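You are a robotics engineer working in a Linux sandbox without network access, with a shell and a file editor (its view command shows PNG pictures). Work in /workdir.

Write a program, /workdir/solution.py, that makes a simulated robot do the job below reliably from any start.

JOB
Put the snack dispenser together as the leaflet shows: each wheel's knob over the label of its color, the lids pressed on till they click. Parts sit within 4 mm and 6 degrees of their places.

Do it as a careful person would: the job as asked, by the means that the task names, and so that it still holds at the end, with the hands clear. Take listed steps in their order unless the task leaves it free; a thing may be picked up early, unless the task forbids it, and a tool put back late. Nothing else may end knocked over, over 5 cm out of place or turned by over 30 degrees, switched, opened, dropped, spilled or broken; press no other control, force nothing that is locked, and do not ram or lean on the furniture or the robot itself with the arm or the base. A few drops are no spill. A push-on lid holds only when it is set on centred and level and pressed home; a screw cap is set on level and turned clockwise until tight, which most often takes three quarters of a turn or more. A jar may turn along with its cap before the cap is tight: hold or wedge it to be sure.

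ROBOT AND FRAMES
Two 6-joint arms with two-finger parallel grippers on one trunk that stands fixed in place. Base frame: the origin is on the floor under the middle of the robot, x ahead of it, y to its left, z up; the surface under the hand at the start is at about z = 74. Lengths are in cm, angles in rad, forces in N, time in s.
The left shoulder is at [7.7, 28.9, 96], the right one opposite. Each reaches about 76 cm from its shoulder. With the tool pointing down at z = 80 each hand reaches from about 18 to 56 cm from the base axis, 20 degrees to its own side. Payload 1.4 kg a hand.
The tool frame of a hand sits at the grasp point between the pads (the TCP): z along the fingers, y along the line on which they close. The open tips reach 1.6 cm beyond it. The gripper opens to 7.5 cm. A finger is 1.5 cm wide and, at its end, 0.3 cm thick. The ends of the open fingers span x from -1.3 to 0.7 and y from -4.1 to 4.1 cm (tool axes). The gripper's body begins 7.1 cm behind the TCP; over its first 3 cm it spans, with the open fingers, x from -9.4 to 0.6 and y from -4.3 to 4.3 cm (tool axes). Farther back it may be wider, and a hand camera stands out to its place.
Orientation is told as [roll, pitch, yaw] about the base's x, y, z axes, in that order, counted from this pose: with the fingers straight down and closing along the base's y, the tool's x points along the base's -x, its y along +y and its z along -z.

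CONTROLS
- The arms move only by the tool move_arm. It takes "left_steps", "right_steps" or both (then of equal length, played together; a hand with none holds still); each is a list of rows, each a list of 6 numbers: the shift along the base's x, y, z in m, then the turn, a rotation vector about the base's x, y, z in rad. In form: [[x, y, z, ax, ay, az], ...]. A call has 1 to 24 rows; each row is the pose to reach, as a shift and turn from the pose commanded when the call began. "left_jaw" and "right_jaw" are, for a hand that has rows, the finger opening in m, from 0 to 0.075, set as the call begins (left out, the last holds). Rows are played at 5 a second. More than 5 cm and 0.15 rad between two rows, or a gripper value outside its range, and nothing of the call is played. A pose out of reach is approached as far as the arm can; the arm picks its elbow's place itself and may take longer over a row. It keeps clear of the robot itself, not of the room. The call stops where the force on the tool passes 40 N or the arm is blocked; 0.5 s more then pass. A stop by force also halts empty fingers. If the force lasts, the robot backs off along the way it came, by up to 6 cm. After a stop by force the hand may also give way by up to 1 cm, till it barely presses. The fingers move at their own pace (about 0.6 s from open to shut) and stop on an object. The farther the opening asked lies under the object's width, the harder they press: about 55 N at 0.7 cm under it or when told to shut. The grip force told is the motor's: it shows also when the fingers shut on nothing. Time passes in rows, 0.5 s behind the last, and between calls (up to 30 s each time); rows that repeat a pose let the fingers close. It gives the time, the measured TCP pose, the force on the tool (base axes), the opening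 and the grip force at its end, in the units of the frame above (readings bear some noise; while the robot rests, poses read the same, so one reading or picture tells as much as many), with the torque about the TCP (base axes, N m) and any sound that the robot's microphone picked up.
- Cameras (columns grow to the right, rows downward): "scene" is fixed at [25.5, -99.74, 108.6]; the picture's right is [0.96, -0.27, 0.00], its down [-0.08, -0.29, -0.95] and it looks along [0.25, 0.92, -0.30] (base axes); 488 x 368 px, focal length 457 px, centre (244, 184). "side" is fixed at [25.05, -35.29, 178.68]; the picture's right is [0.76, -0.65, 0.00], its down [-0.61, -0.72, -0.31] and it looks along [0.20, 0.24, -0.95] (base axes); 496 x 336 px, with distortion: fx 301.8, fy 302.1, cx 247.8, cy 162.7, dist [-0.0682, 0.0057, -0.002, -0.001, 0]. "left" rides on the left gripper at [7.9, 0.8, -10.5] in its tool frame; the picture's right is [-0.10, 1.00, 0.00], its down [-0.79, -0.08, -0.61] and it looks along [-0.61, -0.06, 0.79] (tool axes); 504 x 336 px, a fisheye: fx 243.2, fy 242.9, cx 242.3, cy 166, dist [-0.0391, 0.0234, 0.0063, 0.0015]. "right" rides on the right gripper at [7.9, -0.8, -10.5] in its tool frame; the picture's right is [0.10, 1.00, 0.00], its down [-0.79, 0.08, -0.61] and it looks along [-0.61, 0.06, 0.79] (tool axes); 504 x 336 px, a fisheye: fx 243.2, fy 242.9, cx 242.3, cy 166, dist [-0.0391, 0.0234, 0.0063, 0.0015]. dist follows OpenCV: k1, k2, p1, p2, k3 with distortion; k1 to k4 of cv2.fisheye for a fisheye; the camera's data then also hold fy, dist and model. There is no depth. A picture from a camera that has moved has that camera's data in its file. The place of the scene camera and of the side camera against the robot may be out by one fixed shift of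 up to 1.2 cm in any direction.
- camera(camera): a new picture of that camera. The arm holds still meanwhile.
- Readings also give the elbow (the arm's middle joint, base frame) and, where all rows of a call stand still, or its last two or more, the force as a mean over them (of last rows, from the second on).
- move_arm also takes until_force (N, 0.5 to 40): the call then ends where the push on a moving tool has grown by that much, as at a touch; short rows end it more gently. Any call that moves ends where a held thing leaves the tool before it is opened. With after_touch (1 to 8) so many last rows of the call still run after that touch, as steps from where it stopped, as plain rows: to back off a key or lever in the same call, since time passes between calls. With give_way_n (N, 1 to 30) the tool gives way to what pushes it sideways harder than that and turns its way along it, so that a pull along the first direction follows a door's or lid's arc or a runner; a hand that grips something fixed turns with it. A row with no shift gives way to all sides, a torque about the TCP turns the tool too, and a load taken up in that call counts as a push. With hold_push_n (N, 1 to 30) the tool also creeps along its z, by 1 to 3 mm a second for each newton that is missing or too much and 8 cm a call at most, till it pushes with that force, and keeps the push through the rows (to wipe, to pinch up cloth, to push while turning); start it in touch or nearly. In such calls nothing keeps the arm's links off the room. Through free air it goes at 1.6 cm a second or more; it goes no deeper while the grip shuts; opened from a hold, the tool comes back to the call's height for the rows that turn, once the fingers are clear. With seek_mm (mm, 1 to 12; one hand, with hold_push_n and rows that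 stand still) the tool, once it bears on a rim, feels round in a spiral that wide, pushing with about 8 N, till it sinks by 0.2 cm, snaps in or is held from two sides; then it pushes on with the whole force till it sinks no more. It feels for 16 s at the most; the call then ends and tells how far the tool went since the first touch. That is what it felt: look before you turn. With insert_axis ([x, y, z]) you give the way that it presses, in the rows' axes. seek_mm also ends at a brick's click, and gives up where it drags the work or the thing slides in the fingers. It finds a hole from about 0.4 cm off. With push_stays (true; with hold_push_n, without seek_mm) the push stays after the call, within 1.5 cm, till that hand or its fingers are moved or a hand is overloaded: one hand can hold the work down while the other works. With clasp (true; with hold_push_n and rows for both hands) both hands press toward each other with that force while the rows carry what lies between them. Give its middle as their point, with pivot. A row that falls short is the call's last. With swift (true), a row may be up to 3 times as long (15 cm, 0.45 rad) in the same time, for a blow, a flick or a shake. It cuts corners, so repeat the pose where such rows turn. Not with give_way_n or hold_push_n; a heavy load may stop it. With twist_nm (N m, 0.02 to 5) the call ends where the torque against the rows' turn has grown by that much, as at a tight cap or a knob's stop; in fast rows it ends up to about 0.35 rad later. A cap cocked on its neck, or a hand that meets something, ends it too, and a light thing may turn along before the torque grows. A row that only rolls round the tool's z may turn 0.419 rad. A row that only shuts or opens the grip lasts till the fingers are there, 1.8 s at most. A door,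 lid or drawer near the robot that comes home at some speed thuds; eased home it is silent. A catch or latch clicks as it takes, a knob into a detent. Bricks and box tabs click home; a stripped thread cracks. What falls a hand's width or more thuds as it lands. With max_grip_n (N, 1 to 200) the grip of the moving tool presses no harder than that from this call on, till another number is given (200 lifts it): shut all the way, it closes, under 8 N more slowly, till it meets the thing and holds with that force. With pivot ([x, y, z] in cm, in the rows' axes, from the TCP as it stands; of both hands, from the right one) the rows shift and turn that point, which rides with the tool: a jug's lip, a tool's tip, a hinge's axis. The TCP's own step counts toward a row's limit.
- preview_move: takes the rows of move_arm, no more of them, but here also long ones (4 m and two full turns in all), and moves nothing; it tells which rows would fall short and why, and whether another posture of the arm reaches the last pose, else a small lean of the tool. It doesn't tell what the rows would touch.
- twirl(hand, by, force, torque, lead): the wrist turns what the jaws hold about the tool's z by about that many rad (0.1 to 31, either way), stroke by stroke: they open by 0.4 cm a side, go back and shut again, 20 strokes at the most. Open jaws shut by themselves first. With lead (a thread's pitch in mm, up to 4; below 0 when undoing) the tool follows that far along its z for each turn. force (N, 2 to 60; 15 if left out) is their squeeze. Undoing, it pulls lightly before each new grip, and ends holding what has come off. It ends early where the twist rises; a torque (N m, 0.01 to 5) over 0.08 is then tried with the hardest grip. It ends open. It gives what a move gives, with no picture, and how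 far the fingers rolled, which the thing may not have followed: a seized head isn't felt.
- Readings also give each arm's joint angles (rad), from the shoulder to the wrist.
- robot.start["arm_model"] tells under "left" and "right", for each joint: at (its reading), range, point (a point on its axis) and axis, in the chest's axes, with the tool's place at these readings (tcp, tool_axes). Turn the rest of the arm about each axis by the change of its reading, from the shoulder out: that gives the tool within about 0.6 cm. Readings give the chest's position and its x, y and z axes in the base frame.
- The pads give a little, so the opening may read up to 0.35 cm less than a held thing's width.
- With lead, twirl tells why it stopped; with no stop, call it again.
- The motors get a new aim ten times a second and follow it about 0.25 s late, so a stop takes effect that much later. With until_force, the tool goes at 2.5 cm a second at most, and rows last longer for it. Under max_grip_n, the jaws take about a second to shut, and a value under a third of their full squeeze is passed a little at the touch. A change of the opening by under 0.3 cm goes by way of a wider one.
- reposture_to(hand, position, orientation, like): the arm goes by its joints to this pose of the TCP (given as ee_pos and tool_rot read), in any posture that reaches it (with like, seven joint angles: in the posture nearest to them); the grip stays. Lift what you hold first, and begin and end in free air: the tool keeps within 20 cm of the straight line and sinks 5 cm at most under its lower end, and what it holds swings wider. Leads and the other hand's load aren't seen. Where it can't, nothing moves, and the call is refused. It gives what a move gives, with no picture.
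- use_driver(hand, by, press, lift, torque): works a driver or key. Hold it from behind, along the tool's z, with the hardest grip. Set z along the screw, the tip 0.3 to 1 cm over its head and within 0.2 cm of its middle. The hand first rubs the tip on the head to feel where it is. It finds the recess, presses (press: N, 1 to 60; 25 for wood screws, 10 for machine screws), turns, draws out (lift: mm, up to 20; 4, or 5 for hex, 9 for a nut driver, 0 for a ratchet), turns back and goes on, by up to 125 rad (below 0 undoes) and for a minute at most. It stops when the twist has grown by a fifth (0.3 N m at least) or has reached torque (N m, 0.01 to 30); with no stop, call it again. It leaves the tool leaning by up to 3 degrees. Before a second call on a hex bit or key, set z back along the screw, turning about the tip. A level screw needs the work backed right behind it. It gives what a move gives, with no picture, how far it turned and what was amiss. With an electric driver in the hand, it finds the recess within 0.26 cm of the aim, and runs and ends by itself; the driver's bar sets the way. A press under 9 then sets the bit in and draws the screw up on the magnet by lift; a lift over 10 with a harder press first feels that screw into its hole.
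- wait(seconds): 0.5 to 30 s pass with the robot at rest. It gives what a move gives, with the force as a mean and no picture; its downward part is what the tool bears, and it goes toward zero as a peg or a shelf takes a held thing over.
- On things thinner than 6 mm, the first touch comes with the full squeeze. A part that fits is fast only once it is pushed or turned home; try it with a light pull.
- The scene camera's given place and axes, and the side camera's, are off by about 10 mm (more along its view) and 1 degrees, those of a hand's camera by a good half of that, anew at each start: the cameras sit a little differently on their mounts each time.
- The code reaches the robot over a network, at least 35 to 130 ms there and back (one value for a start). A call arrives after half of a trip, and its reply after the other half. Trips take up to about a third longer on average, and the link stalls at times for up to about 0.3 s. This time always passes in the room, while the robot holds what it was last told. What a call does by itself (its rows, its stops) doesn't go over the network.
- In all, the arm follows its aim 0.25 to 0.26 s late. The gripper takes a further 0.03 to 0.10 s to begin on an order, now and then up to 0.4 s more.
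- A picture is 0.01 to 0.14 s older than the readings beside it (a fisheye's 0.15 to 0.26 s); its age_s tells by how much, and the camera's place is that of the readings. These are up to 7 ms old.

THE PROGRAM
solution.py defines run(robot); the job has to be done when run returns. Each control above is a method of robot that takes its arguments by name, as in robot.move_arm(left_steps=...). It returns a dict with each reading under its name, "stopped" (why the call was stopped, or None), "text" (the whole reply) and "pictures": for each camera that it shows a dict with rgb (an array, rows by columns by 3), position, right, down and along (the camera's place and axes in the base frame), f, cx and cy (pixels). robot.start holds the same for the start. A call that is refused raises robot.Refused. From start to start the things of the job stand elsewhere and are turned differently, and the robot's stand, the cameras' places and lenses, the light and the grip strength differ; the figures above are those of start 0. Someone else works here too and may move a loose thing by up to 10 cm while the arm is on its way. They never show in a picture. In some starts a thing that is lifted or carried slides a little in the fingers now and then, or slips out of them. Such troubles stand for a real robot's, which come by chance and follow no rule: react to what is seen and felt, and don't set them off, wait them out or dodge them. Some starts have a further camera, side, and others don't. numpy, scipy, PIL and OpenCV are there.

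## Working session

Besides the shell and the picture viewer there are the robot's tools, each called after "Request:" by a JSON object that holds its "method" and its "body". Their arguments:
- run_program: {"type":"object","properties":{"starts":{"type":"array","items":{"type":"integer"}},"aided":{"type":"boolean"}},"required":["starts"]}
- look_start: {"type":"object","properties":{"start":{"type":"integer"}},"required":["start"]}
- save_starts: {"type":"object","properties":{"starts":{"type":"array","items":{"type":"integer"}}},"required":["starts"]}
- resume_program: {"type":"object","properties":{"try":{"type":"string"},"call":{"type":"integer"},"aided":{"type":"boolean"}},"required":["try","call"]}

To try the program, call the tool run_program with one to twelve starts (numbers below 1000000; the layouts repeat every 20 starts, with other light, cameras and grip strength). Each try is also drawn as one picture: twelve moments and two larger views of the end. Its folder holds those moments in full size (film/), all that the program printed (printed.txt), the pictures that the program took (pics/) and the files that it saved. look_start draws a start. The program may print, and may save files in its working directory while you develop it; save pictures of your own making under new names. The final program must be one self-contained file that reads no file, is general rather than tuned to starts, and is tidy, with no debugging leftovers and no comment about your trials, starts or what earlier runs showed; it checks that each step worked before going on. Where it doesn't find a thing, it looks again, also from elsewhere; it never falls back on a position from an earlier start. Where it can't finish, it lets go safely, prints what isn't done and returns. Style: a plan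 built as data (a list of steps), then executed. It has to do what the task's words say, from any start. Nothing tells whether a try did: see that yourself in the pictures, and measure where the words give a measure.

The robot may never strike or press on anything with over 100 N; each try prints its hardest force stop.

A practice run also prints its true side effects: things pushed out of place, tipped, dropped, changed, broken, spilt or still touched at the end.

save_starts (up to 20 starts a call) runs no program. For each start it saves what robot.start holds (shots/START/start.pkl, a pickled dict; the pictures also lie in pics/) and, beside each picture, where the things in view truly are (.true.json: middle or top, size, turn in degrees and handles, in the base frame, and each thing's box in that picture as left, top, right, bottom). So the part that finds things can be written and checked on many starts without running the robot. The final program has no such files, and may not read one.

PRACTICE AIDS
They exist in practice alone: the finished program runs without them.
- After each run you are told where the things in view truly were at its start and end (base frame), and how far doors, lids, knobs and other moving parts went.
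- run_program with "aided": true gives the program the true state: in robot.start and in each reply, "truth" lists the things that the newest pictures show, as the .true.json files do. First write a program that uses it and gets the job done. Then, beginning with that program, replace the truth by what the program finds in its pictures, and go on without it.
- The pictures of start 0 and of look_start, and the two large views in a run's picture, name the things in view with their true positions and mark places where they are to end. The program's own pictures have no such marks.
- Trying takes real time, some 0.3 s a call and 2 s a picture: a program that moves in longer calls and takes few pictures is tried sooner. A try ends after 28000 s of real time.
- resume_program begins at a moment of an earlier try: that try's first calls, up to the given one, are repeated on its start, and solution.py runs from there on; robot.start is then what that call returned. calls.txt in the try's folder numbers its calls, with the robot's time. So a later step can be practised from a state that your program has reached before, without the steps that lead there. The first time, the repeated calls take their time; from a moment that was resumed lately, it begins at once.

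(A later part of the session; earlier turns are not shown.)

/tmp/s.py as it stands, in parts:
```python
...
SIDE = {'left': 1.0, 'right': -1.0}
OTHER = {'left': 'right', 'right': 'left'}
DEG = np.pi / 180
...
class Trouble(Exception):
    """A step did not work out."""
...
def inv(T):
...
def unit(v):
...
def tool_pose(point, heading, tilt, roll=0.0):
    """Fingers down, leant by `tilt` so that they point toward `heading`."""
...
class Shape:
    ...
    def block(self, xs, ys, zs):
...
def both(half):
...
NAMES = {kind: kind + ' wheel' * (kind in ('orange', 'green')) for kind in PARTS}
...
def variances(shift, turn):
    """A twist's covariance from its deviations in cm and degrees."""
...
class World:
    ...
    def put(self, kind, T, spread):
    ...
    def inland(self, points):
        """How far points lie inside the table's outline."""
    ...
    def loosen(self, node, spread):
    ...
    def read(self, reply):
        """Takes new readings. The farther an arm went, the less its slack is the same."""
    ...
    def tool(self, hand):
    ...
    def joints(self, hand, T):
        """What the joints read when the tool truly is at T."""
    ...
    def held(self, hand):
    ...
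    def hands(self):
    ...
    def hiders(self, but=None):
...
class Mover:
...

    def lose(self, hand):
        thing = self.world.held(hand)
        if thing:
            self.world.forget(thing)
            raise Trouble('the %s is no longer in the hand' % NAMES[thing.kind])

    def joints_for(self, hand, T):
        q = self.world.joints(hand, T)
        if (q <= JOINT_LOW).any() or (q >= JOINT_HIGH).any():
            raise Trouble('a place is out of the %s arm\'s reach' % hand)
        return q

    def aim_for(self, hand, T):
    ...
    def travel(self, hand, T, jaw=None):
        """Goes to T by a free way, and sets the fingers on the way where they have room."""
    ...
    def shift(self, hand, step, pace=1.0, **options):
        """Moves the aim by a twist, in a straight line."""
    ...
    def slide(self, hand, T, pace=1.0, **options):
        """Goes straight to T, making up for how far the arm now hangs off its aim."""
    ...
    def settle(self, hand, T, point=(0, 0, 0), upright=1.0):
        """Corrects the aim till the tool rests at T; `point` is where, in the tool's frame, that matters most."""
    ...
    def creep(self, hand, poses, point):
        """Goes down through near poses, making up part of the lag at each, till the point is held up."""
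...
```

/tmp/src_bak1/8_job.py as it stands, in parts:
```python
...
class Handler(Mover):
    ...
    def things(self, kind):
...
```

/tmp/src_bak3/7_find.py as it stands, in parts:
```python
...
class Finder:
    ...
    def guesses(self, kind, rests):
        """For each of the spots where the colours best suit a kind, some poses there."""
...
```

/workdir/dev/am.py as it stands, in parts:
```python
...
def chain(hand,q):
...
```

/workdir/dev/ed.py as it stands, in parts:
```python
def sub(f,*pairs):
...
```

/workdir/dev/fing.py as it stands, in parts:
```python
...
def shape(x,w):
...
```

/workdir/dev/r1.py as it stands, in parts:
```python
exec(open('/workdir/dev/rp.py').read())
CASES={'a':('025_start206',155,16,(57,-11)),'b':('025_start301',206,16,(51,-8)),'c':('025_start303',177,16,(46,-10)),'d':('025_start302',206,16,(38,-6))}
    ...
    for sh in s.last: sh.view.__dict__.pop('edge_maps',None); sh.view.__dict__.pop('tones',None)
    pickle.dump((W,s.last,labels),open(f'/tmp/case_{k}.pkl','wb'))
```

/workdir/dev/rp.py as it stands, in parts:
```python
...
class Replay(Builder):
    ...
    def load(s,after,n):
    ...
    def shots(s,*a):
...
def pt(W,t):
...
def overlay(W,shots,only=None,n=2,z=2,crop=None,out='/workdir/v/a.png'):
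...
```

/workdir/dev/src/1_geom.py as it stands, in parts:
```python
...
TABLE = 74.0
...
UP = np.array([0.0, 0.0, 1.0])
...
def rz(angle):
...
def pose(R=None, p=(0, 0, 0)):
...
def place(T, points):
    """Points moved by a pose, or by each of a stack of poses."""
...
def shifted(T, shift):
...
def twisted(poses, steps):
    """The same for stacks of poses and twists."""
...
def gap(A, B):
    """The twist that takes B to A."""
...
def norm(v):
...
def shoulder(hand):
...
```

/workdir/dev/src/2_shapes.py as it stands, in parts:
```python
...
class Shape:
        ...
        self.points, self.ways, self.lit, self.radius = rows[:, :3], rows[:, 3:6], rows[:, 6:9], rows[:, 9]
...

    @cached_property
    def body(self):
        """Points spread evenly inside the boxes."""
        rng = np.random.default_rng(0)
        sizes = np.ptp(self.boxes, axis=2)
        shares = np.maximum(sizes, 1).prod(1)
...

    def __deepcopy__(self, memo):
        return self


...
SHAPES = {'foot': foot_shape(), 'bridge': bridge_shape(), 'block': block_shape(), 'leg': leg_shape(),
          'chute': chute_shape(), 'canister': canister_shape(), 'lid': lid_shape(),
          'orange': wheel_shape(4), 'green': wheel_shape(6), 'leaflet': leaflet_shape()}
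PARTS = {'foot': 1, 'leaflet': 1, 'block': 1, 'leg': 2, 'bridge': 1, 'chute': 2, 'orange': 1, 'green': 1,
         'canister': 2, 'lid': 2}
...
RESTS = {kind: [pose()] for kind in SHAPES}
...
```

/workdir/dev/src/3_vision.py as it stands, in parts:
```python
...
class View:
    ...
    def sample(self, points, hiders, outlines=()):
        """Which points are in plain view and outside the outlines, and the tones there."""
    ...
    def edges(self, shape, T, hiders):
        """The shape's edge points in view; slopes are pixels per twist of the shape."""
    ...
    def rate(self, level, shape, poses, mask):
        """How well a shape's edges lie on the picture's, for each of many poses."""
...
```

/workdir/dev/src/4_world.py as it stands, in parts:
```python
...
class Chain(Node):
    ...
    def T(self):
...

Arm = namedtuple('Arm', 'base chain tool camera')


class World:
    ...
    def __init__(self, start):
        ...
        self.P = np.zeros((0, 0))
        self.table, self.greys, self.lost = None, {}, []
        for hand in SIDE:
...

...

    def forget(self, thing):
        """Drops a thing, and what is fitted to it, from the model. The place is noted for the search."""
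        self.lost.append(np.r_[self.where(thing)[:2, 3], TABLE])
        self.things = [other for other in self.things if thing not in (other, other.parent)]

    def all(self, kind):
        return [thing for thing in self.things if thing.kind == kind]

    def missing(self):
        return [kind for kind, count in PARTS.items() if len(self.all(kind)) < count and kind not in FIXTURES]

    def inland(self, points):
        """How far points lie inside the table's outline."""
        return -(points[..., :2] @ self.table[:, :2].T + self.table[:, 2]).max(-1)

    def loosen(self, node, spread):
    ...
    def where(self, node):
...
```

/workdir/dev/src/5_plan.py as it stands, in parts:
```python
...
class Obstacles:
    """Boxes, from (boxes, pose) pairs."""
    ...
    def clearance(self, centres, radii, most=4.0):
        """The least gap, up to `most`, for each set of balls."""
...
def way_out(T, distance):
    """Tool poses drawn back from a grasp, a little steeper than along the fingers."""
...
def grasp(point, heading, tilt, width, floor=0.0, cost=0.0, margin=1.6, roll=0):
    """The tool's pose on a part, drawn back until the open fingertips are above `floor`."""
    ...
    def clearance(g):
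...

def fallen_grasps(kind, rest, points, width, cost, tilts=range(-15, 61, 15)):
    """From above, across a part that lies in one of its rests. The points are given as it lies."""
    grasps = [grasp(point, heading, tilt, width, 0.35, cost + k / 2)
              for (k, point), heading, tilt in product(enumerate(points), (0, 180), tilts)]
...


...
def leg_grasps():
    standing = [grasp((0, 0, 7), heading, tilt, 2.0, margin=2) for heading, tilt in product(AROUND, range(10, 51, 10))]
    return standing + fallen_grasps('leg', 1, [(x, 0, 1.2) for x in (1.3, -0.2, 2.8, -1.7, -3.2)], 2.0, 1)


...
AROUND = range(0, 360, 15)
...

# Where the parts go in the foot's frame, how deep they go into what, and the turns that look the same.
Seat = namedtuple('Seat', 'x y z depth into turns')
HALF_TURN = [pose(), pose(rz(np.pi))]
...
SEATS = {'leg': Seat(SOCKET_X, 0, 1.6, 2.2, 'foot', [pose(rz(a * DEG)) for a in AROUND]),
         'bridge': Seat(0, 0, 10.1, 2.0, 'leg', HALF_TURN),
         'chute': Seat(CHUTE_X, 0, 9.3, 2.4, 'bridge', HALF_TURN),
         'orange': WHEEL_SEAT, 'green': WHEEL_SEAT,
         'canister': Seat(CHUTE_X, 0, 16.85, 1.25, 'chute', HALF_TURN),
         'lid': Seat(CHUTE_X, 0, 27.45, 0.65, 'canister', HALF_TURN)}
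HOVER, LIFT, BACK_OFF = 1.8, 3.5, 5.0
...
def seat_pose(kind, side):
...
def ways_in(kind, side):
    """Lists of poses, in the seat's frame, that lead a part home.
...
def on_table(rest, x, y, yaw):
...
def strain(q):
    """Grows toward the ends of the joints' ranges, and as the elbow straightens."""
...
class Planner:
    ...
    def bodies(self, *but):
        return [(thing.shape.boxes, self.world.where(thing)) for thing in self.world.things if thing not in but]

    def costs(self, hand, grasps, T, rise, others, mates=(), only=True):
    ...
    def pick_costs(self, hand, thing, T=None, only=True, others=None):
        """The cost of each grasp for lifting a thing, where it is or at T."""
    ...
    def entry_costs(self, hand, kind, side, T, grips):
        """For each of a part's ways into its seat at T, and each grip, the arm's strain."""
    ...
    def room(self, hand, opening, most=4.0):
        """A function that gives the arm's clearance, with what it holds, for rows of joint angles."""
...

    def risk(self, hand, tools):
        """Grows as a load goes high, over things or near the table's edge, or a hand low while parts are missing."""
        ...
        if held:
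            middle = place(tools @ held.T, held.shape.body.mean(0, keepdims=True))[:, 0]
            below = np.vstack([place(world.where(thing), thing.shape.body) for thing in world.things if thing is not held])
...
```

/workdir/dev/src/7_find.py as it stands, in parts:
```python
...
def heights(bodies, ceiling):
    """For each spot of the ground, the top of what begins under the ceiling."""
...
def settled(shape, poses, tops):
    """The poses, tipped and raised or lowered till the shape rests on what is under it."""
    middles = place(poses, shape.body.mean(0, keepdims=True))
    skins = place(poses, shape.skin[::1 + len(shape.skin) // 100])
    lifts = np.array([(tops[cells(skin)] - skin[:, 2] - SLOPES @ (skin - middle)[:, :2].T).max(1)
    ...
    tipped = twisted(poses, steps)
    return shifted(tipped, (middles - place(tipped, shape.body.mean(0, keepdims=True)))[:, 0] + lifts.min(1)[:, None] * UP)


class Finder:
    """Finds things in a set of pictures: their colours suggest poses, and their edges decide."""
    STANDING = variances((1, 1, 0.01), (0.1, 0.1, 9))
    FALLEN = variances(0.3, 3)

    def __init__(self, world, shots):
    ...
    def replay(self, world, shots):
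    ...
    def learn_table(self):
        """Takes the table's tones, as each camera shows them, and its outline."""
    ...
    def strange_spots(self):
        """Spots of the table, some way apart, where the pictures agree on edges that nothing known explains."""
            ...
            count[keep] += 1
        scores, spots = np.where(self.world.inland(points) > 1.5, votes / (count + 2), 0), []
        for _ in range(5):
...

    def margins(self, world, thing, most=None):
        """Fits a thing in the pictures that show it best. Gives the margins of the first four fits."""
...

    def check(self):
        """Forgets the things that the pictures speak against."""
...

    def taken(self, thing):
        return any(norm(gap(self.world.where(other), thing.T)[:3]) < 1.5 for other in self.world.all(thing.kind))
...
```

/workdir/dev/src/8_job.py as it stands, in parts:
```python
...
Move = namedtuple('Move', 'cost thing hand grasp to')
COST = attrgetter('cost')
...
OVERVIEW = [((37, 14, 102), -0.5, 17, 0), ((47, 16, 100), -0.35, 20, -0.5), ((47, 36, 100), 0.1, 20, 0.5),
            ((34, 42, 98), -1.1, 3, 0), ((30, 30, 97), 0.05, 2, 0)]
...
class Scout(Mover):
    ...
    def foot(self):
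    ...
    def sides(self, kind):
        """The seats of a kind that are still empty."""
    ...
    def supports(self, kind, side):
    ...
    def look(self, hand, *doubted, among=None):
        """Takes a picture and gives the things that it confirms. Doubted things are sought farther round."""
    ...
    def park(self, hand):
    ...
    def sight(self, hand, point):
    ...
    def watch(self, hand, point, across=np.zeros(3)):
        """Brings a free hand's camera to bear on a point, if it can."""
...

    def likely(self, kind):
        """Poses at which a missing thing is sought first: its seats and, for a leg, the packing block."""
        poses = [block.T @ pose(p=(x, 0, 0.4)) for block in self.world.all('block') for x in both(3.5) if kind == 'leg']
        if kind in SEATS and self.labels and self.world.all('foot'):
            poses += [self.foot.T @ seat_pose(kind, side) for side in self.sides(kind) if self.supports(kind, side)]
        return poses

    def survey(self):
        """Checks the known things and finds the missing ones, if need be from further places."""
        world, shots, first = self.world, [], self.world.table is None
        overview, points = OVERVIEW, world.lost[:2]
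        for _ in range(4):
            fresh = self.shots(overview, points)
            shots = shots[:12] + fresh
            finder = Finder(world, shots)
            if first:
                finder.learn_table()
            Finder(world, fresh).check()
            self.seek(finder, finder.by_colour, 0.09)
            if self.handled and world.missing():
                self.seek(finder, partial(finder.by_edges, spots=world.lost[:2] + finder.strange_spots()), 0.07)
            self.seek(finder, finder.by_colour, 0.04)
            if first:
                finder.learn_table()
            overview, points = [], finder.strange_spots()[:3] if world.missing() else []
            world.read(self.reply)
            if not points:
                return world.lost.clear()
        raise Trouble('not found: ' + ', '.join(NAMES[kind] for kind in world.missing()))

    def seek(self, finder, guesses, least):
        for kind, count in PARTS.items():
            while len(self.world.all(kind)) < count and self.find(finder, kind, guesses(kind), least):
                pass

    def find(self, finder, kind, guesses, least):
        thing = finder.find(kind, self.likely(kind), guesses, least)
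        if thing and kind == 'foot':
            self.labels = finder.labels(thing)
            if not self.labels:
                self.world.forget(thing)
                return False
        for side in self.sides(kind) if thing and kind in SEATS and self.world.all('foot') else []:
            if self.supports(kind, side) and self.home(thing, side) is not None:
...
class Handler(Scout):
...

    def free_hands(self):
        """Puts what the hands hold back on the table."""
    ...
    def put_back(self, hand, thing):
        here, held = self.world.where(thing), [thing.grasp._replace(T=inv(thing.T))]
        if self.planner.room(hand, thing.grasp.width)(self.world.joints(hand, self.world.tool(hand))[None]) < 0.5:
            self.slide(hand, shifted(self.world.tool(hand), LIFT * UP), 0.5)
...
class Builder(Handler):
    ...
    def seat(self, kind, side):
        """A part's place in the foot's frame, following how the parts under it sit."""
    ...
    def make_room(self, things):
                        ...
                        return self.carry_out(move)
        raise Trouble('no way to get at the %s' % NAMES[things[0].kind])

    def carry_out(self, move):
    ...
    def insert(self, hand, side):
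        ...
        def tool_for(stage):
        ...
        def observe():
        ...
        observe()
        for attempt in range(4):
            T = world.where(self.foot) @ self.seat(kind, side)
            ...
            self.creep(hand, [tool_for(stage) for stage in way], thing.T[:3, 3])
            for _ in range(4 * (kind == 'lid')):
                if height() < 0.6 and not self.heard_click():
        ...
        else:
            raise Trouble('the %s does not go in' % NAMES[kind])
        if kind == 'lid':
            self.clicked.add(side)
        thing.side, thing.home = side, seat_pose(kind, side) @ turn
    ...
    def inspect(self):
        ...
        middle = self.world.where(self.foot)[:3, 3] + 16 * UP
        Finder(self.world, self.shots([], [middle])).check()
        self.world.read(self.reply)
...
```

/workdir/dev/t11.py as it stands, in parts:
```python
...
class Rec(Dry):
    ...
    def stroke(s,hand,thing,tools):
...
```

```bash
cd /workdir/runs; awk '/^INSERT leg right 1 \[1361/{f=1} /LOOK 186/{exit} f' 025_start206/log.txt | grep -v -E "LOOK|REL" | cut -c1-190; grep -h -o "\['[a-z].*'\]$" 02[45]*/log.txt | sed -E 's/[0-9.]+/N/g' | cut -c1-200 | sort | uniq -c | sort -rn | head -12
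```

```text
INSERT leg right 1 [1361s #585]
   t1131 #587 r n36   at[37.07 -4.53 86.28] off[ 1.7 -4.3  1. ] F[ 2. -1.  0.] w1.86 rel[-4.3  6.6 41.2  1.3  0.7 -0.7] 
   t1135 #588 l n19 jaw3.0  at[48.46  8.46 91.03] off[-2.2  1.3 -1.5] F[-4.  1. -0.] w3.0 
   t1139 #593 r n3   at[36.8  -3.94 85.15] off[ 0.6 -3.7 -0.2] F[-3. -1.  1.] w1.86 rel[ 1.5 -0.4 29.2  0.2 -0.5 -0.2] 
   t1142 #598 r n1   at[36.88 -3.91 85.03] off[ 1.  -2.8 -1.5] F[-3. -0.  0.] w1.86 rel[ 0.4 -1.4 27.8 -0.1 -0.1 -0.1] 
   t1143 #599 r n1   at[37.   -3.95 85.09] off[ 2.1 -2.4 -1.3] F[-1.  1. -0.] w1.86 rel[-0.8 -1.3 28.4 -0.1 -0.  -0.1] 
   t1145 #602 r n1   at[36.81 -3.91 85.22] off[ 1.7 -0.8 -0.9] F[-2.  0. -1.] w1.86 rel[ 1.4 -1.  29.6 -0.  -0.3  0.3] 
   t1146 #603 r n1   at[36.82 -3.99 85.06] off[ 1.4 -0.8  0.3] F[-0.  0.  0.] w1.86 rel[ 0.6 -0.6 28.  -0.3  0.2  0.2] 
   t1147 #604 r n2   at[36.82 -4.01 84.76] off[ 0.9 -0.8  0.9] F[-2.  0.  1.] w1.86 rel[ 0.8 -0.3 25.1 -0.2 -0.   0.3] 
   t1148 #605 r n3   at[36.85 -4.03 84.4 ] off[ 0.9 -0.9  3.4] F[-4. -0.  2.] w1.86 rel[ 0.7 -0.7 21.6 -0.6 -0.4 -0.1] 
   t1149 #606 r n4   at[36.89 -4.01 84.23] off[ 1.1 -0.6 11.6] R3 F[-5. -4.  8.] w1.86 rel[ 2.5 -2.7 20.4 -2.  -2.2 -0.6] 
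   t1152 #609 r n2   at[36.84 -3.94 84.26] off[ 0.8 -0.   2.6] F[ 1.  1. -5.] w1.86 rel[-0.8  0.9 20.7  1.2  1.2  0.4] 
   t1153 #610 l n4 jaw3.0  at[40.   12.15 90.95] off[-0.4  1.5 -2.4] F[ 2. -2.  1.] w3.0 
   t1156 #615 r n1   at[36.86 -4.06 84.15] off[ 0.7 -0.6 -0. ] F[-4.  1.  0.] w1.86 rel[-1.1  2.2 19.2  1.8  1.3  0.2] 
   t1157 #616 r n1   at[36.89 -4.06 84.32] off[ 0.7 -0.6 -0.3] F[-4.  1.  1.] w1.86 rel[-0.9  0.9 21.   0.8  0.9  0.3] 
   t1158 #617 r n1   at[36.93 -4.04 84.39] off[ 1.1 -0.4 -1. ] F[ 3. -1. -1.] w1.86 rel[-0.8 -0.1 21.8  0.1  0.5 -0.1] 
   t1158 #618 r n1   at[36.9  -4.11 84.47] off[ 0.8 -1.1 -1.4] F[-2. -0. -1.] w1.86 rel[ 0.   0.9 22.7  0.3 -0.1 -0.2] 
   t1159 #619 r n1   at[36.85 -4.07 84.46] off[ 0.2 -0.9 -2.4] F[ 3. -0. -2.] w1.86 rel[ 0.5  0.6 22.6  0.3 -0.  -0.1] 
   t1160 #620 r n1   at[36.86 -4.12 84.55] off[-0.  -1.5 -3. ] F[ 0. -0. -3.] w1.86 rel[ 0.3  1.1 23.4  0.3 -0.1 -0.2] 
   t1161 #621 r n1   at[36.95 -4.09 84.76] off[ 0.5 -1.6 -0. ] F[ 3.  1. -2.] w1.86 rel[-0.8 -0.1 25.6 -0.3  0.3  0.3] 
   t1162 #622 r n3   at[36.92 -4.01 84.36] off[ 0.5 -1.   2.4] F[-3.  0.  2.] w1.86 rel[-0.3 -1.1 21.7 -0.6  0.3  0.2] 
   t1164 #623 r n4   at[36.99 -4.01 84.21] off[ 1.2 -0.8 11. ] F[-5. -4.  6.] w1.86 rel[ 1.4 -2.8 20.7 -1.9 -1.8 -0.2] 
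   t1166 #626 r n2   at[36.8  -4.   84.29] off[ 0.  -0.7  2.5] F[ 4.  0. -4.] w1.86 rel[ 0.3  1.  21.4  0.7  0.7  0.3] 
   t1167 #627 l n2 jaw3.0  at[39.89 12.23 90.95] off[-1.5  2.3 -2.4] F[ 3. -1. -0.] w3.0 
    465 ['stops so far: N, the hardest at N N']
     14 ['heard: snap']
      2 ['heard: thud']
      1 ['stopped in row N (right hand): the force on the tool passed its limit at N N (the readings are from after the stop); the commanded pose is now the measured one', 'stops so far: N, the hardest at N N
```

```bash
cd /workdir/dev; cat ed.py; python3 - <<'E'
from ed import sub
sub('src/4_world.py',
"""Arm = namedtuple('Arm', 'base chain tool camera')
""","""Arm = namedtuple('Arm', 'base chain tool camera')
Trace = namedtuple('Trace', 'kind T')
""",
"self.table, self.greys, self.lost = None, {}, []","self.table, self.greys, self.traces = None, {}, []",
("    def forget(self, thing):","    def all(self, kind):"),
'''    def forget(self, thing):
        """Drops a thing, and what is fitted to it, from the model. A trace of each stays till the search is over."""
        for other in [other for other in self.things if thing in (other, other.parent)]:
            self.traces.append(Trace(other.kind, self.where(other)))
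            self.things.remove(other)

    def last_seen(self):
        """The spots of the table over which the missing kinds were last known to be."""
        spots = {trace.kind: np.r_[trace.T[:2, 3], TABLE] for trace in self.traces}
        return [spots[kind] for kind in self.missing() if kind in spots][:2]

    def bodies(self, *but):
        return [(thing.shape.boxes, self.where(thing)) for thing in self.things if thing not in but]

''')
sub('src/5_plan.py',
"""        return [(thing.shape.boxes, self.world.where(thing)) for thing in self.world.things if thing not in but]
""","""        return self.world.bodies(*but) + [(SHAPES[trace.kind].boxes, trace.T) for trace in self.world.traces]
""")
E
grep -n "def all" -B3 src/4_world.py | head
```

```text
def sub(f,*pairs):
    f='/workdir/dev/'+f; s=open(f).read()
    for a,b in zip(pairs[::2],pairs[1::2]):
        if isinstance(a,tuple): i=s.index(a[0]); j=s.index(a[1],i) if a[1] else len(s); s=s[:i]+b+s[j:]
        else: assert s.count(a)==1,(f,a,s.count(a)); s=s.replace(a,b)
    open(f,'w').write(s)
105-    def bodies(self, *but):
106-        return [(thing.shape.boxes, self.where(thing)) for thing in self.things if thing not in but]
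107-
108:    def all(self, kind):
```

```bash
cd /workdir/dev; python3 - <<'E'
from ed import sub
sub('src/7_find.py',
"""    FALLEN = variances(0.3, 3)
""","""    LYING = variances((0.3, 0.3, 0.01), (0.1, 0.1, 3))
    LEANING = variances(0.3, 3)
""",
("        scores, spots = np.where(self.world.inland(points)","    def margins(self"),
'''        within = (self.world.inland(points) > 3.5) & (norm(abs(points[:, :2]) - shoulder('left')[:2]) < 72)
        nearness = sum(np.exp(-norm(points - spot) / 20) for spot in self.world.last_seen())
        scores, spots = within * votes / (count + 2) * (1 + nearness), []
        for _ in range(4):
            spots.append(points[scores.argmax()])
            scores[norm(points - spots[-1]) < 8] = 0
        return spots

    def by_edges(self, kind, spots):
        """For each spot, the poses near it that best explain unknown edges: flat on the table, then on other things."""
        world, rng, masks = self.world, np.random.default_rng(), self.masks()
        tops = [heights(world.bodies(), ceiling) for ceiling in (3, 40)]
        for spot in spots:
            around = spot + rng.uniform([-5, -5, 0], [5, 5, 3], (60, 3))
            clarity = [len(shot.view.sample(around, world.hiders())[0]) / norm(shot.view.T[:3, 3] - spot)
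                       for shot in self.replay(world, self.shots)]
            views = [(self.shots[k].view, masks[k]) for k in np.argsort(clarity)[-6:]]
            flat = np.array([on_table(rest, *spot[:2], 0) for rest in RESTS[kind]]).repeat(5000, 0)
            middles = place(flat, [SHAPES[kind].middle])[:, 0]
            flat = twisted(flat, rng.normal(0, [0, 0, 0, 0, 0, 9], (len(flat), 6)))
            flat = shifted(flat, middles - place(flat, [SHAPES[kind].middle])[:, 0] + rng.normal(0, [4, 4, 0], (len(flat), 3)))
            yield best_poses(kind, flat, views, [1, 1, 0, 0, 0, 0.16], rng)
            leaning = np.vstack([settled(SHAPES[kind], flat, top) for top in tops])
            leaning = leaning[abs(leaning - np.r_[flat, flat]).max((1, 2)) > 0.3]
            if len(leaning):
                yield best_poses(kind, leaning, views, [1, 1, 0.4, 0.08, 0.08, 0.16], rng)

''',
"class Finder:",'''def best_poses(kind, poses, views, freedom, rng):
    """Improves the poses at random, as far as they are free to change, till they lie on the pictures' edges."""
    for level, keep, size in ((0, 250, 0.6), (0, 100, 0.4), (1, 60, 0.2), (1, 60, 0.1), (1, 60, 0)):
        scores = sum(view.rate(level, SHAPES[kind], poses, mask) for view, mask in views)
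        best = poses[np.argsort(-scores)[:keep]]
        steps = rng.normal(0, np.multiply(size, freedom), (20 * len(best), 6))
        poses = np.r_[best, twisted(best.repeat(20, 0), steps)]
    if kind == 'leg':
        best = [T @ pose(rz(np.arctan2(-T[2, 1], -T[2, 0]))) for T in best]
    return [T for k, T in enumerate(best) if all(norm(gap(T, U) * [1, 1, 1, 3, 3, 3]) > 0.7 for U in best[:k])][:3]


class Finder:''',
("    def check(self):","    def taken(self"),
'''    def check(self, things):
        """Forgets those that the pictures speak against; less readily while a missing part may cover them."""
        world = self.world
        least = -0.15 if world.missing() else 0.02
        for thing in [thing for kind in PARTS for thing in things if thing.kind == kind != 'leaflet']:
            margins = self.margins(world, thing) if thing in world.things else []
            if margins and max(margins) < (-0.15 if thing.parent else least):
                world.forget(thing)
            thing.gone = False

    def spread(self, kind, T):
        """How far a guessed pose may be off. One that is flat on the table stays so."""
        if all((abs(T - on_table(rest, 0, 0, 0))[2] > (0.01, 0.01, 0.01, 0.45)).any() for rest in RESTS[kind]):
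            return self.LEANING
        return self.STANDING if T[2, 2] > 0.9 else self.LYING

    def find(self, kind, likely, guesses, least):
        """Adds a thing of this kind to the world, if there is one at a likely pose or a guessed one."""
        known, best = Obstacles(self.world.bodies()), None
        for poses in chain([likely], guesses):
            for T in poses:
                world, spread = deepcopy(self.world), self.spread(kind, T)
                thing = world.put(kind, T, spread)
                score = np.mean([0] + self.margins(world, thing, 4))
                if poses is likely:
                    score -= self.taken(thing)
                else:
                    apart = known.clearance(place(thing.T, thing.shape.body)[:, None], 0).mean()
                    score -= (apart < 0.5) + 0.02 * (spread is self.LEANING)
                if score > least:
                    least, best = score, (thing.T if kind == 'leaflet' else T, spread)
            if best and least > (0.06 if poses is likely else 0.12):
                break
        if best is None:
            return None
        thing = self.world.put(kind, *best)
        if kind != 'leaflet':
            self.margins(self.world, thing)
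        return thing

''',
"""    middles = place(poses, shape.body.mean(0, keepdims=True))
""","""    middles = place(poses, [shape.middle])
""",
"""    return shifted(tipped, (middles - place(tipped, shape.body.mean(0, keepdims=True)))[:, 0] + lifts.min(1)[:, None] * UP)
""","""    return shifted(tipped, (middles - place(tipped, [shape.middle]))[:, 0] + lifts.min(1)[:, None] * UP)
""")
sub('src/2_shapes.py' if 'def body' in open('src/2_shapes.py').read() else 'src/1_geom.py',
"    def __deepcopy__","""    @cached_property
    def middle(self):
        return self.body.mean(0)

    def __deepcopy__""")
sub('src/5_plan.py',"place(tools @ held.T, held.shape.body.mean(0, keepdims=True))","place(tools @ held.T, [held.shape.middle])")
# simpler sampling about the middle
sub('src/7_find.py',("            flat = np.array([on_table(rest, *spot[:2], 0)","            yield best_poses(kind, flat"),
"""            draws = rng.normal([*spot[:2], 0], [4, 4, 9], (5000, 3))
            flat = np.vstack([np.array([on_table(pose(), *draw) for draw in draws]) @ rest for rest in RESTS[kind]])
""")
E
cat > r2.py <<'E'
exec(open('/workdir/dev/rp.py').read())
k,kind=sys.argv[1:3]; W,shots,labels=pickle.load(open(f'/tmp/case_{k}.pkl','rb')); F=Finder(W,shots)
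if hasattr(W,'lost'): W.traces=[Trace(kind,pose(p=W.lost[0]))]
t0=time.time(); spots=W.last_seen()+F.strange_spots(); print(np.round(spots).tolist(),time.time()-t0); res=[]
for poses in F.by_edges(kind,spots[:4]):
    for T in poses:
        w=deepcopy(W); t=w.put(kind,T,F.spread(kind,T)); p0=pt(w,t); m=F.margins(w,t,4); sc=np.mean([0]+m)-.02*(F.spread(kind,T) is F.LEANING); res.append((sc,len(res),w,t))
        if sc>-.02: print(f'{sc:.2f}',p0,'->',pt(w,t),np.round(m,2))
print(time.time()-t0)
_,_,w,t=max(res); F.margins(w,t); print(pt(w,t)); c=place(t.T,t.shape.body).mean(0)
sh=sorted([s for s in shots if len(s.view.sample(place(t.T,t.shape.body),w.hands())[0])>40],key=lambda s:norm(s.view.T[:3,3]-c))[:8]
overlay(w,sh,[t],4,4,(*c,45),f'/workdir/v/{k}.png')
E
for c in a b c; do python3 r2.py $c leg; done; python3 -c "
import cv2,numpy as np
cv2.imwrite('/workdir/v/a.png',np.vstack([cv2.imread(f'/workdir/v/{k}.png')[:360] for k in 'abc']))"
```

```text
[[57.0, -11.0, 74.0], [55.0, -17.0, 76.0], [53.0, -25.0, 76.0], [77.0, -19.0, 76.0], [64.0, -65.0, 76.0]] 2.5441112518310547
0.07 leg(55.7,-15.2,75.0 z[-0.24 -0.97  0.  ]) -> leg(55.6,-15.2,75.0 z[-0.25 -0.97  0.  ]) [ 0.04 -0.05  0.17  0.16]
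0.03 leg(54.4,-15.5,76.5 z[ 0.03 -0.96 -0.28]) -> leg(54.4,-15.3,76.5 z[-0.04 -0.97 -0.26]) [ 0.04 -0.04  0.15  0.11]
0.02 leg(53.3,-15.0,77.6 z[ 0.05 -0.95 -0.3 ]) -> leg(53.5,-15.0,77.6 z[-0.01 -0.96 -0.3 ]) [ 0.04 -0.08  0.15  0.07]
0.07 leg(55.7,-15.2,75.0 z[-0.25 -0.97  0.  ]) -> leg(55.6,-15.2,75.0 z[-0.25 -0.97  0.  ]) [ 0.05 -0.05  0.17  0.16]
0.04 leg(54.4,-15.5,76.4 z[ 0.   -0.97 -0.24]) -> leg(54.3,-15.2,76.5 z[-0.04 -0.97 -0.23]) [ 0.04 -0.05  0.16  0.13]
0.03 leg(54.1,-15.1,77.1 z[-0.03 -0.96 -0.26]) -> leg(54.0,-15.0,76.9 z[-0.03 -0.97 -0.24]) [ 0.04 -0.05  0.13  0.12]
0.07 leg(55.7,-15.3,75.0 z[-0.26 -0.97  0.  ]) -> leg(55.7,-15.2,75.0 z[-0.25 -0.97  0.  ]) [ 0.05  0.17  0.16 -0.02]
0.03 leg(54.1,-15.2,76.9 z[-0.01 -0.96 -0.26]) -> leg(54.0,-15.0,76.8 z[-0.03 -0.97 -0.24]) [ 0.04 -0.06  0.14  0.13]
0.00 leg(81.8,-15.5,75.0 z[-0.06 -1.    0.  ]) -> leg(81.8,-15.5,75.0 z[-0.06 -1.    0.  ]) []
-0.02 leg(81.0,-14.0,83.1 z[ 0.05 -1.   -0.03]) -> leg(81.1,-13.9,83.1 z[ 0.06 -1.   -0.07]) [ 0.04 -0.04 -0.02  0.04]
-0.01 leg(81.6,-14.5,82.8 z[ 0.07 -1.   -0.04]) -> leg(81.6,-14.2,82.9 z[ 0.06 -1.   -0.07]) [ 0.04 -0.03  0.04  0.01]
14.220128536224365
leg(55.8,-15.2,75.0 z[-0.26 -0.97  0.  ])
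[[51.0, -8.0, 74.0], [49.0, -33.0, 76.0], [57.0, -30.0, 76.0], [59.0, 1.0, 76.0], [49.0, 13.0, 76.0]] 2.9339563846588135
0.12 leg(57.6,-30.6,75.0 z[-0.95 -0.3   0.  ]) -> leg(57.6,-30.7,75.0 z[-0.96 -0.26 -0.  ]) [0.25 0.09 0.1  0.13]
0.12 leg(57.8,-30.7,75.4 z[-0.95 -0.28 -0.14]) -> leg(57.8,-30.8,74.8 z[-0.96 -0.28 -0.05]) [0.25 0.1  0.18 0.14]
0.12 leg(57.6,-30.6,75.0 z[-0.96 -0.29  0.  ]) -> leg(57.6,-30.7,75.0 z[-0.96 -0.26 -0.  ]) [0.25 0.1  0.09 0.14]
0.11 leg(57.4,-30.4,75.3 z[-0.94 -0.33 -0.1 ]) -> leg(57.6,-30.7,74.8 z[-0.96 -0.28 -0.05]) [0.24 0.08 0.18 0.16]
0.05 leg(48.2,-33.6,74.6 z[ 0.96  0.27 -0.08]) -> leg(48.0,-33.6,74.4 z[0.96 0.29 0.02]) [0.13 0.01 0.1  0.1 ]
0.05 leg(49.8,-33.0,74.6 z[ 0.96  0.27 -0.04]) -> leg(49.7,-33.1,74.4 z[0.97 0.25 0.  ]) [0.16 0.08 0.03 0.08]
14.654702186584473
leg(57.6,-30.8,75.0 z[-0.97 -0.26 -0.  ])
[[46.0, -10.0, 74.0], [38.0, -14.0, 76.0], [46.0, -13.0, 76.0], [67.0, -10.0, 76.0], [66.0, 3.0, 76.0]] 2.7132105827331543
0.08 leg(46.3,-13.6,75.7 z[-0.98 -0.2  -0.01]) -> leg(46.3,-13.6,75.2 z[-0.98 -0.17 -0.04]) [ 0.19 -0.09  0.25  0.13]
0.08 leg(46.4,-14.7,76.1 z[-0.99 -0.06 -0.08]) -> leg(46.3,-14.2,75.9 z[-0.98 -0.11 -0.14]) [ 0.17 -0.04  0.24  0.12]
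0.13 leg(46.3,-13.5,75.0 z[-0.98 -0.19  0.  ]) -> leg(46.3,-13.4,75.0 z[-0.98 -0.19 -0.  ]) [0.2  0.05 0.25 0.15]
0.05 leg(46.1,-14.4,77.3 z[-0.97 -0.1  -0.24]) -> leg(46.2,-14.3,76.6 z[-0.97 -0.07 -0.22]) [ 0.13 -0.09  0.13  0.21]
0.06 leg(46.3,-14.8,76.7 z[-0.98 -0.07 -0.17]) -> leg(46.3,-14.4,76.3 z[-0.98 -0.09 -0.19]) [ 0.15 -0.09  0.13  0.22]
0.05 leg(46.2,-14.6,77.4 z[-0.97 -0.08 -0.24]) -> leg(46.2,-14.5,76.8 z[-0.97 -0.06 -0.23]) [ 0.12 -0.11  0.12  0.21]
0.00 leg(69.1,-11.5,75.0 z[ 0.04 -1.    0.  ]) -> leg(69.1,-11.5,75.0 z[ 0.04 -1.    0.  ]) []
15.686655521392822
leg(46.3,-13.3,75.0 z[-0.98 -0.19 -0.  ])
```

View /workdir/v/a.png

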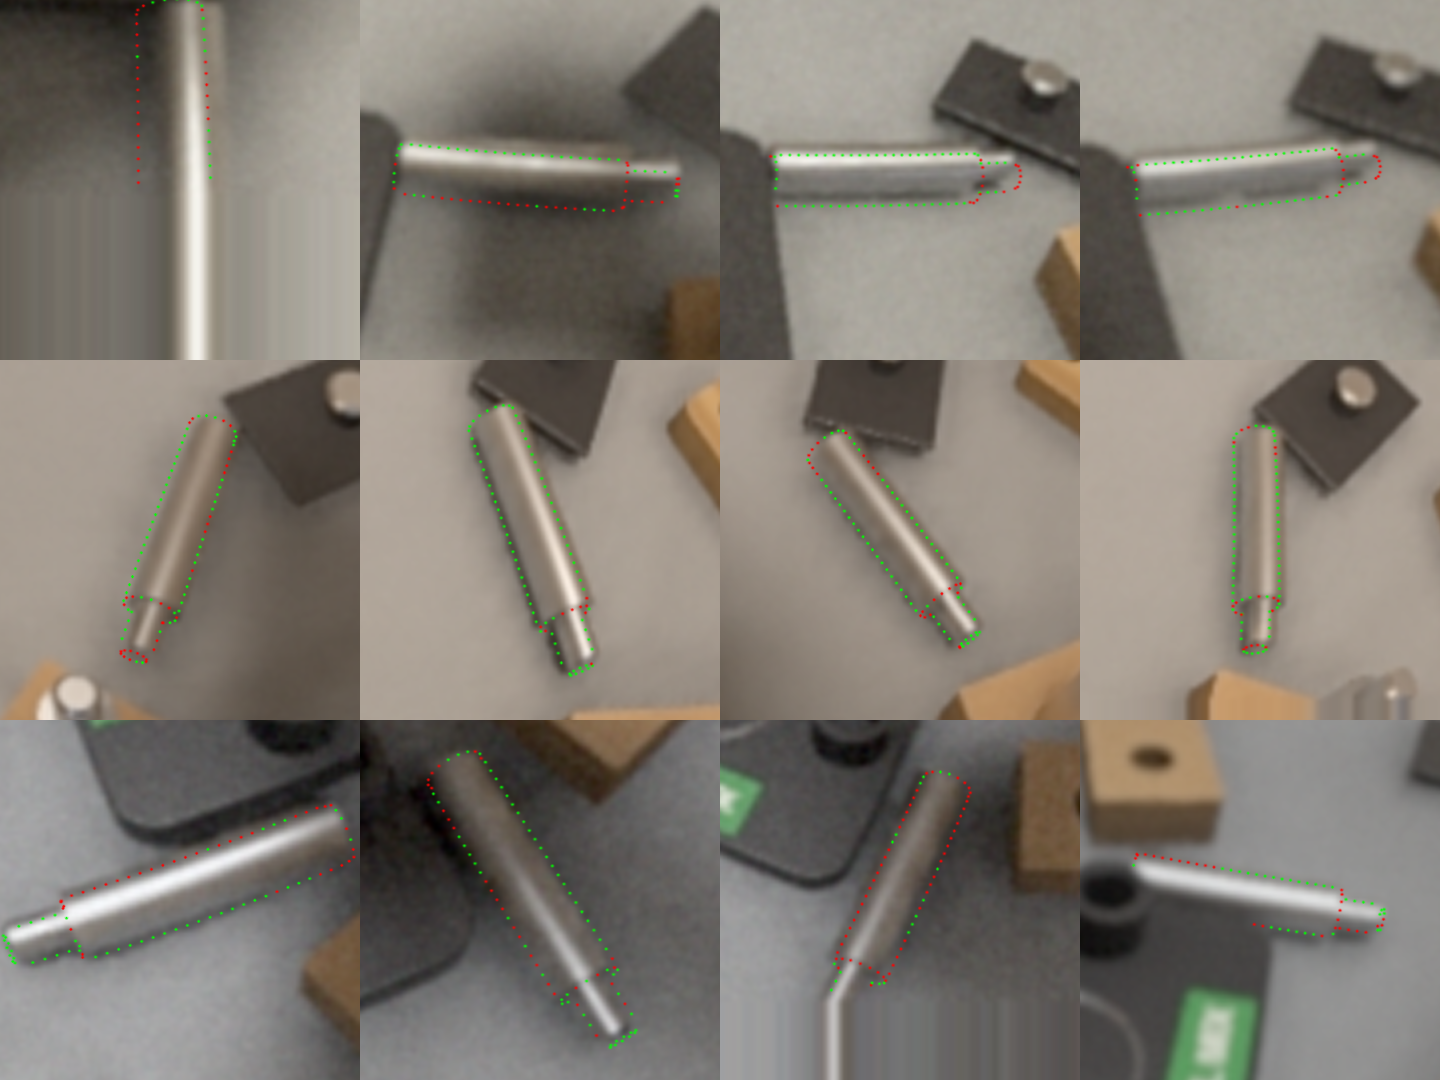

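```bash
cd /workdir/dev; python3 - <<'E'
from ed import sub
sub('src/7_find.py',("            draws = rng.normal([*spot[:2], 0]","    def margins(self"),
'''            draws = rng.normal([*spot[:2], np.pi / 2], [4, 4, 1], (2500, 3))
            halves = [np.vstack([np.array([on_table(turn, *draw) for draw in draws]) @ rest for rest in RESTS[kind]])
                      for turn in HALF_TURN]
            yield [T for flat in halves for T in best_poses(kind, flat, views, [1, 1, 0, 0, 0, 0.16], rng)]
            poses = []
            for flat, top in product(halves, tops):
                leaning = settled(SHAPES[kind], flat, top)
                leaning = leaning[abs(leaning - flat).max((1, 2)) > 0.3]
                poses += best_poses(kind, leaning, views, [1, 1, 0.4, 0.08, 0.08, 0.16], rng) if len(leaning) else []
            yield poses

''',
"for U in best[:k])][:3]","for U in best[:k])][:2]",
"((0, 250, 0.6), (0, 100, 0.4), (1, 60, 0.2), (1, 60, 0.1), (1, 60, 0))","((0, 150, 0.6), (0, 60, 0.4), (1, 40, 0.2), (1, 40, 0.1), (1, 40, 0))",
"np.random.default_rng(), self.masks()","np.random.default_rng(len(self.world.nodes)), self.masks()")
sub('src/6_move.py',("    def lose(self","    def joints_for"),
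'''    def lose(self, hand):
        """Notes that the load is gone, and lifts the hand off where it may have landed."""
        thing = self.world.held(hand)
        if thing:
            above = shifted(self.world.tool(hand), LIFT * UP)
            roomy = self.planner.gap_at(hand, above) > 0
            self.world.forget(thing)
            if roomy:
                self.slide(hand, above)
            raise Trouble('the %s is no longer in the hand' % NAMES[thing.kind])

''')
sub('src/5_plan.py',"    def risk(self, hand, tools):",'''    def gap_at(self, hand, T):
        """The arm's clearance with the tool at T; below zero if it cannot go there."""
        q = self.world.joints(hand, T)
        return self.room(hand, self.world.widths[hand])(q[None])[0] if np.isfinite(strain(q)) else -1.0

    def risk(self, hand, tools):''',
"""def fallen_grasps(kind, rest, points, width, cost, tilts=range(-15, 61, 15)):""","""def fallen_grasps(kind, rest, points, width, cost, tilts=range(-15, 61, 15), margin=1.6):""",
"grasp(point, heading, tilt, width, 0.35, cost + k / 2)","grasp(point, heading, tilt, width, 0.35, cost + k / 2, margin)",
"""    return standing + fallen_grasps('leg', 1, [(x, 0, 1.2) for x in (1.3, -0.2, 2.8, -1.7, -3.2)], 2.0, 1)
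""","""    points = [(x, 0, 1.2) for x in (1.3, -0.2, 2.8, -1.7, -3.2)]
    return standing + fallen_grasps('leg', 1, points, 2.0, 1) + fallen_grasps('leg', 1, points, 2.0, 6, margin=0.8)
""",
"""
# Where the parts go in""","""PUSHES = [grasp(0.9 * UP - 1.6 * tool_pose(UP, heading * DEG, tilt * DEG)[:3, 2], heading, tilt, 0, 0.5, margin=0.1)
          for heading, tilt in product(AROUND[::2], (0, 20, 40, 60))]

# Where the parts go in""")
sub('src/8_job.py',
("    def likely(self, kind):","        for side in self.sides(kind) if thing and kind in SEATS"),
'''    def likely(self, kind):
        """Poses at which a missing thing is sought first: where it was, its seats and, for a leg, the packing block."""
        poses = [trace.T for trace in self.world.traces if trace.kind == kind][-2:]
        poses += [block.T @ pose(p=(x, 0, 0.4)) for block in self.world.all('block') for x in both(3.5) if kind == 'leg']
        if kind in SEATS and self.world.all('foot'):
            poses += [self.foot.T @ seat_pose(kind, side) for side in self.sides(kind) if self.supports(kind, side)]
        return poses

    def survey(self):
        """Finds the missing things and checks the known ones, if need be from further places."""
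        world, first = self.world, self.world.table is None
        overview = shots = self.shots(OVERVIEW, world.last_seen())
        for least in (0.07, 0.05, 0.03, None):
            finder, known = Finder(world, shots), list(world.things)
            if first:
                finder.learn_table()
            self.seek(finder, least or 0.03)
            finder.check(known)
            if not set(known) <= set(world.things):
                self.seek(finder, least or 0.03)
            if first:
                finder.learn_table()
            spots = finder.strange_spots()[:3] if world.missing() else []
            world.read(self.reply)
            if not spots:
                return world.traces.clear()
            shots = overview + self.shots([], spots) if least else []
        raise Trouble('not found: ' + ', '.join(NAMES[kind] for kind in world.missing()))

    def seek(self, finder, least):
        """Takes the clear finds first. Once parts have been handled, they may also have fallen."""
        def find_all(guesses, least):
            for kind, count in PARTS.items():
                while len(self.world.all(kind)) < count and self.find(finder, kind, guesses(kind), least):
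                    pass

        find_all(finder.by_colour, 0.09)
        if self.handled and self.world.missing():
            find_all(partial(finder.by_edges, spots=self.world.last_seen() + finder.strange_spots()), least)
        find_all(finder.by_colour, 0.04)

    def find(self, finder, kind, guesses, least):
        thing = finder.find(kind, self.likely(kind), guesses, least)
        if thing and kind == 'foot':
            unturned = any(trace.kind == kind and norm(gap(trace.T, thing.T)[3:]) < 0.3 for trace in self.world.traces)
            labels = finder.labels(thing) or unturned and self.labels
            if not labels:
                self.world.things.remove(thing)
                return False
            self.labels = labels
''',
"        if self.planner.room(hand, thing.grasp.width)(self.world.joints(hand, self.world.tool(hand))[None]) < 0.5:",
"        if self.planner.gap_at(hand, self.world.tool(hand)) < 0.5:",
"        Finder(self.world, self.shots([], [middle])).check()","        Finder(self.world, self.shots([], [middle])).check(list(self.world.things))",
"""        raise Trouble('no way to get at the %s' % NAMES[things[0].kind])
""",'''        self.shove(things)

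    def pushes(self, thing):
        """The straight pushes that take a thing clear of others, with the tool's poses at both ends."""
        planner, T = self.planner, self.world.where(thing)
        skin, others = place(T, thing.shape.skin), planner.bodies(thing)
        under = np.r_[place(T, [thing.shape.middle])[0, :2], max(skin[:, 2].min(), TABLE)]
        for heading, run in product(AROUND, (3, 6, 9, 13)):
            frame = pose(rz(heading * DEG), under)
            way, (along, aside, _) = frame[:3, 0], place(inv(frame), skin).T
            gaps = Obstacles(others).clearance(skin + np.linspace(0, run, 8)[:, None, None] * way, 0)
            if gaps.min() < min(gaps[0], 0.5) - 0.3 or self.world.inland(skin + run * way).min() < 2:
                continue
            ends = [shifted(frame, (along[abs(aside) < 1.5].min() + ahead) * way) for ahead in (-1.6, run - 0.4)]
            then = min(planner.pick_costs(hand, thing, shifted(T, run * way)).min() for hand in SIDE)
            for hand in SIDE:
                costs = planner.costs(hand, PUSHES, ends[0], 0, others, [(thing.shape.boxes, T)])
                for U in np.linspace(*ends, 4)[1:]:
                    costs += planner.costs(hand, PUSHES, U, 0, [], others, np.isfinite(costs))
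                push = PUSHES[costs.argmin()]
                yield Move(costs.min() / 8 + min(then, 30) + run / 4 - gaps[-1], thing, hand, push, ends @ push.T)

    def shove(self, things):
        """Pushes one of the things along with shut fingers. Where it ends up is left to the next survey."""
        move = min(chain(*map(self.pushes, things)), key=COST, default=None)
        if move is None or not np.isfinite(move.cost):
            raise Trouble('no way to get at the %s' % NAMES[things[0].kind])
        self.stroke(move.hand, move.thing, move.to)
        self.world.forget(move.thing)
        raise Trouble('the %s had to be pushed clear' % NAMES[move.thing.kind])
''',
"    def free_hands(self):",'''    def stroke(self, hand, thing, tools):
        """Goes down beside a thing with shut fingers and pushes it."""
        self.park(OTHER[hand])
        self.travel(hand, way_out(tools[0], BACK_OFF), 0)
        self.look(hand, thing)
        if self.slide(hand, tools[0], 0.5, until_force=15):
            self.slide(hand, tools[1], 0.5, until_force=25)
            thing.T = shifted(thing.T, (self.world.tool(hand) - tools[0])[:3, 3] * [0.8, 0.8, 0])
        self.slide(hand, way_out(self.world.tool(hand), BACK_OFF), 0.7)

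    def free_hands(self):''',
("        for attempt in range(4):","            for _ in range(4 * (kind"),
'''        for attempt, deeper in enumerate((0, 0, 0.22, -0.22)):
            T = world.where(self.foot) @ self.seat(kind, side)
            way = ways_in(kind, side)[self.planner.entry_costs(hand, kind, side, T, turn @ inv(thing.T)).argmin()]
            way = shifted(way, deeper * unit(self.sight(hand, mouth) * [1, 1, 0]) @ T[:3, :3])
            self.slide(hand, tool_for(way[0]), 0.5)
            if attempt:
                world.loosen(self.foot, 0.2 * world.NUDGED)
                eyes = [hand] + [other] * self.watch(other, mouth, self.sight(other, mouth))
            observe()
            self.settle(hand, tool_for(way[0]), thing.T[:3, 3], 0.3)
            above = self.aims[hand]
            self.sounds.clear()
            self.creep(hand, [tool_for(stage) for stage in way], thing.T[:3, 3])
''',
"""                break
        else:
            raise Trouble('the %s does not go in'""","""                break
            self.shift(hand, gap(above, self.aims[hand]), 0.5)
        else:
            raise Trouble('the %s does not go in'""")
E
sed -n '/def survey/,/def seek/p' src/8_job.py | head -5; cat src/[1-9]*.py > /tmp/s.py; python3 lint.py /tmp/s.py | tail -5
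```

```text
    def survey(self):
        """Finds the missing things and checks the known ones, if need be from further places."""
        world, first = self.world, self.world.table is None
        overview = shots = self.shots(OVERVIEW, world.last_seen())
        for least in (0.07, 0.05, 0.03, None):
2338 lines; long: [(999, 126), (1090, 121), (1135, 121), (1137, 134), (1215, 123), (1237, 123), (1336, 125), (1443, 121), (1646, 122), (1703, 122), (1774, 121), (2063, 122)]
```

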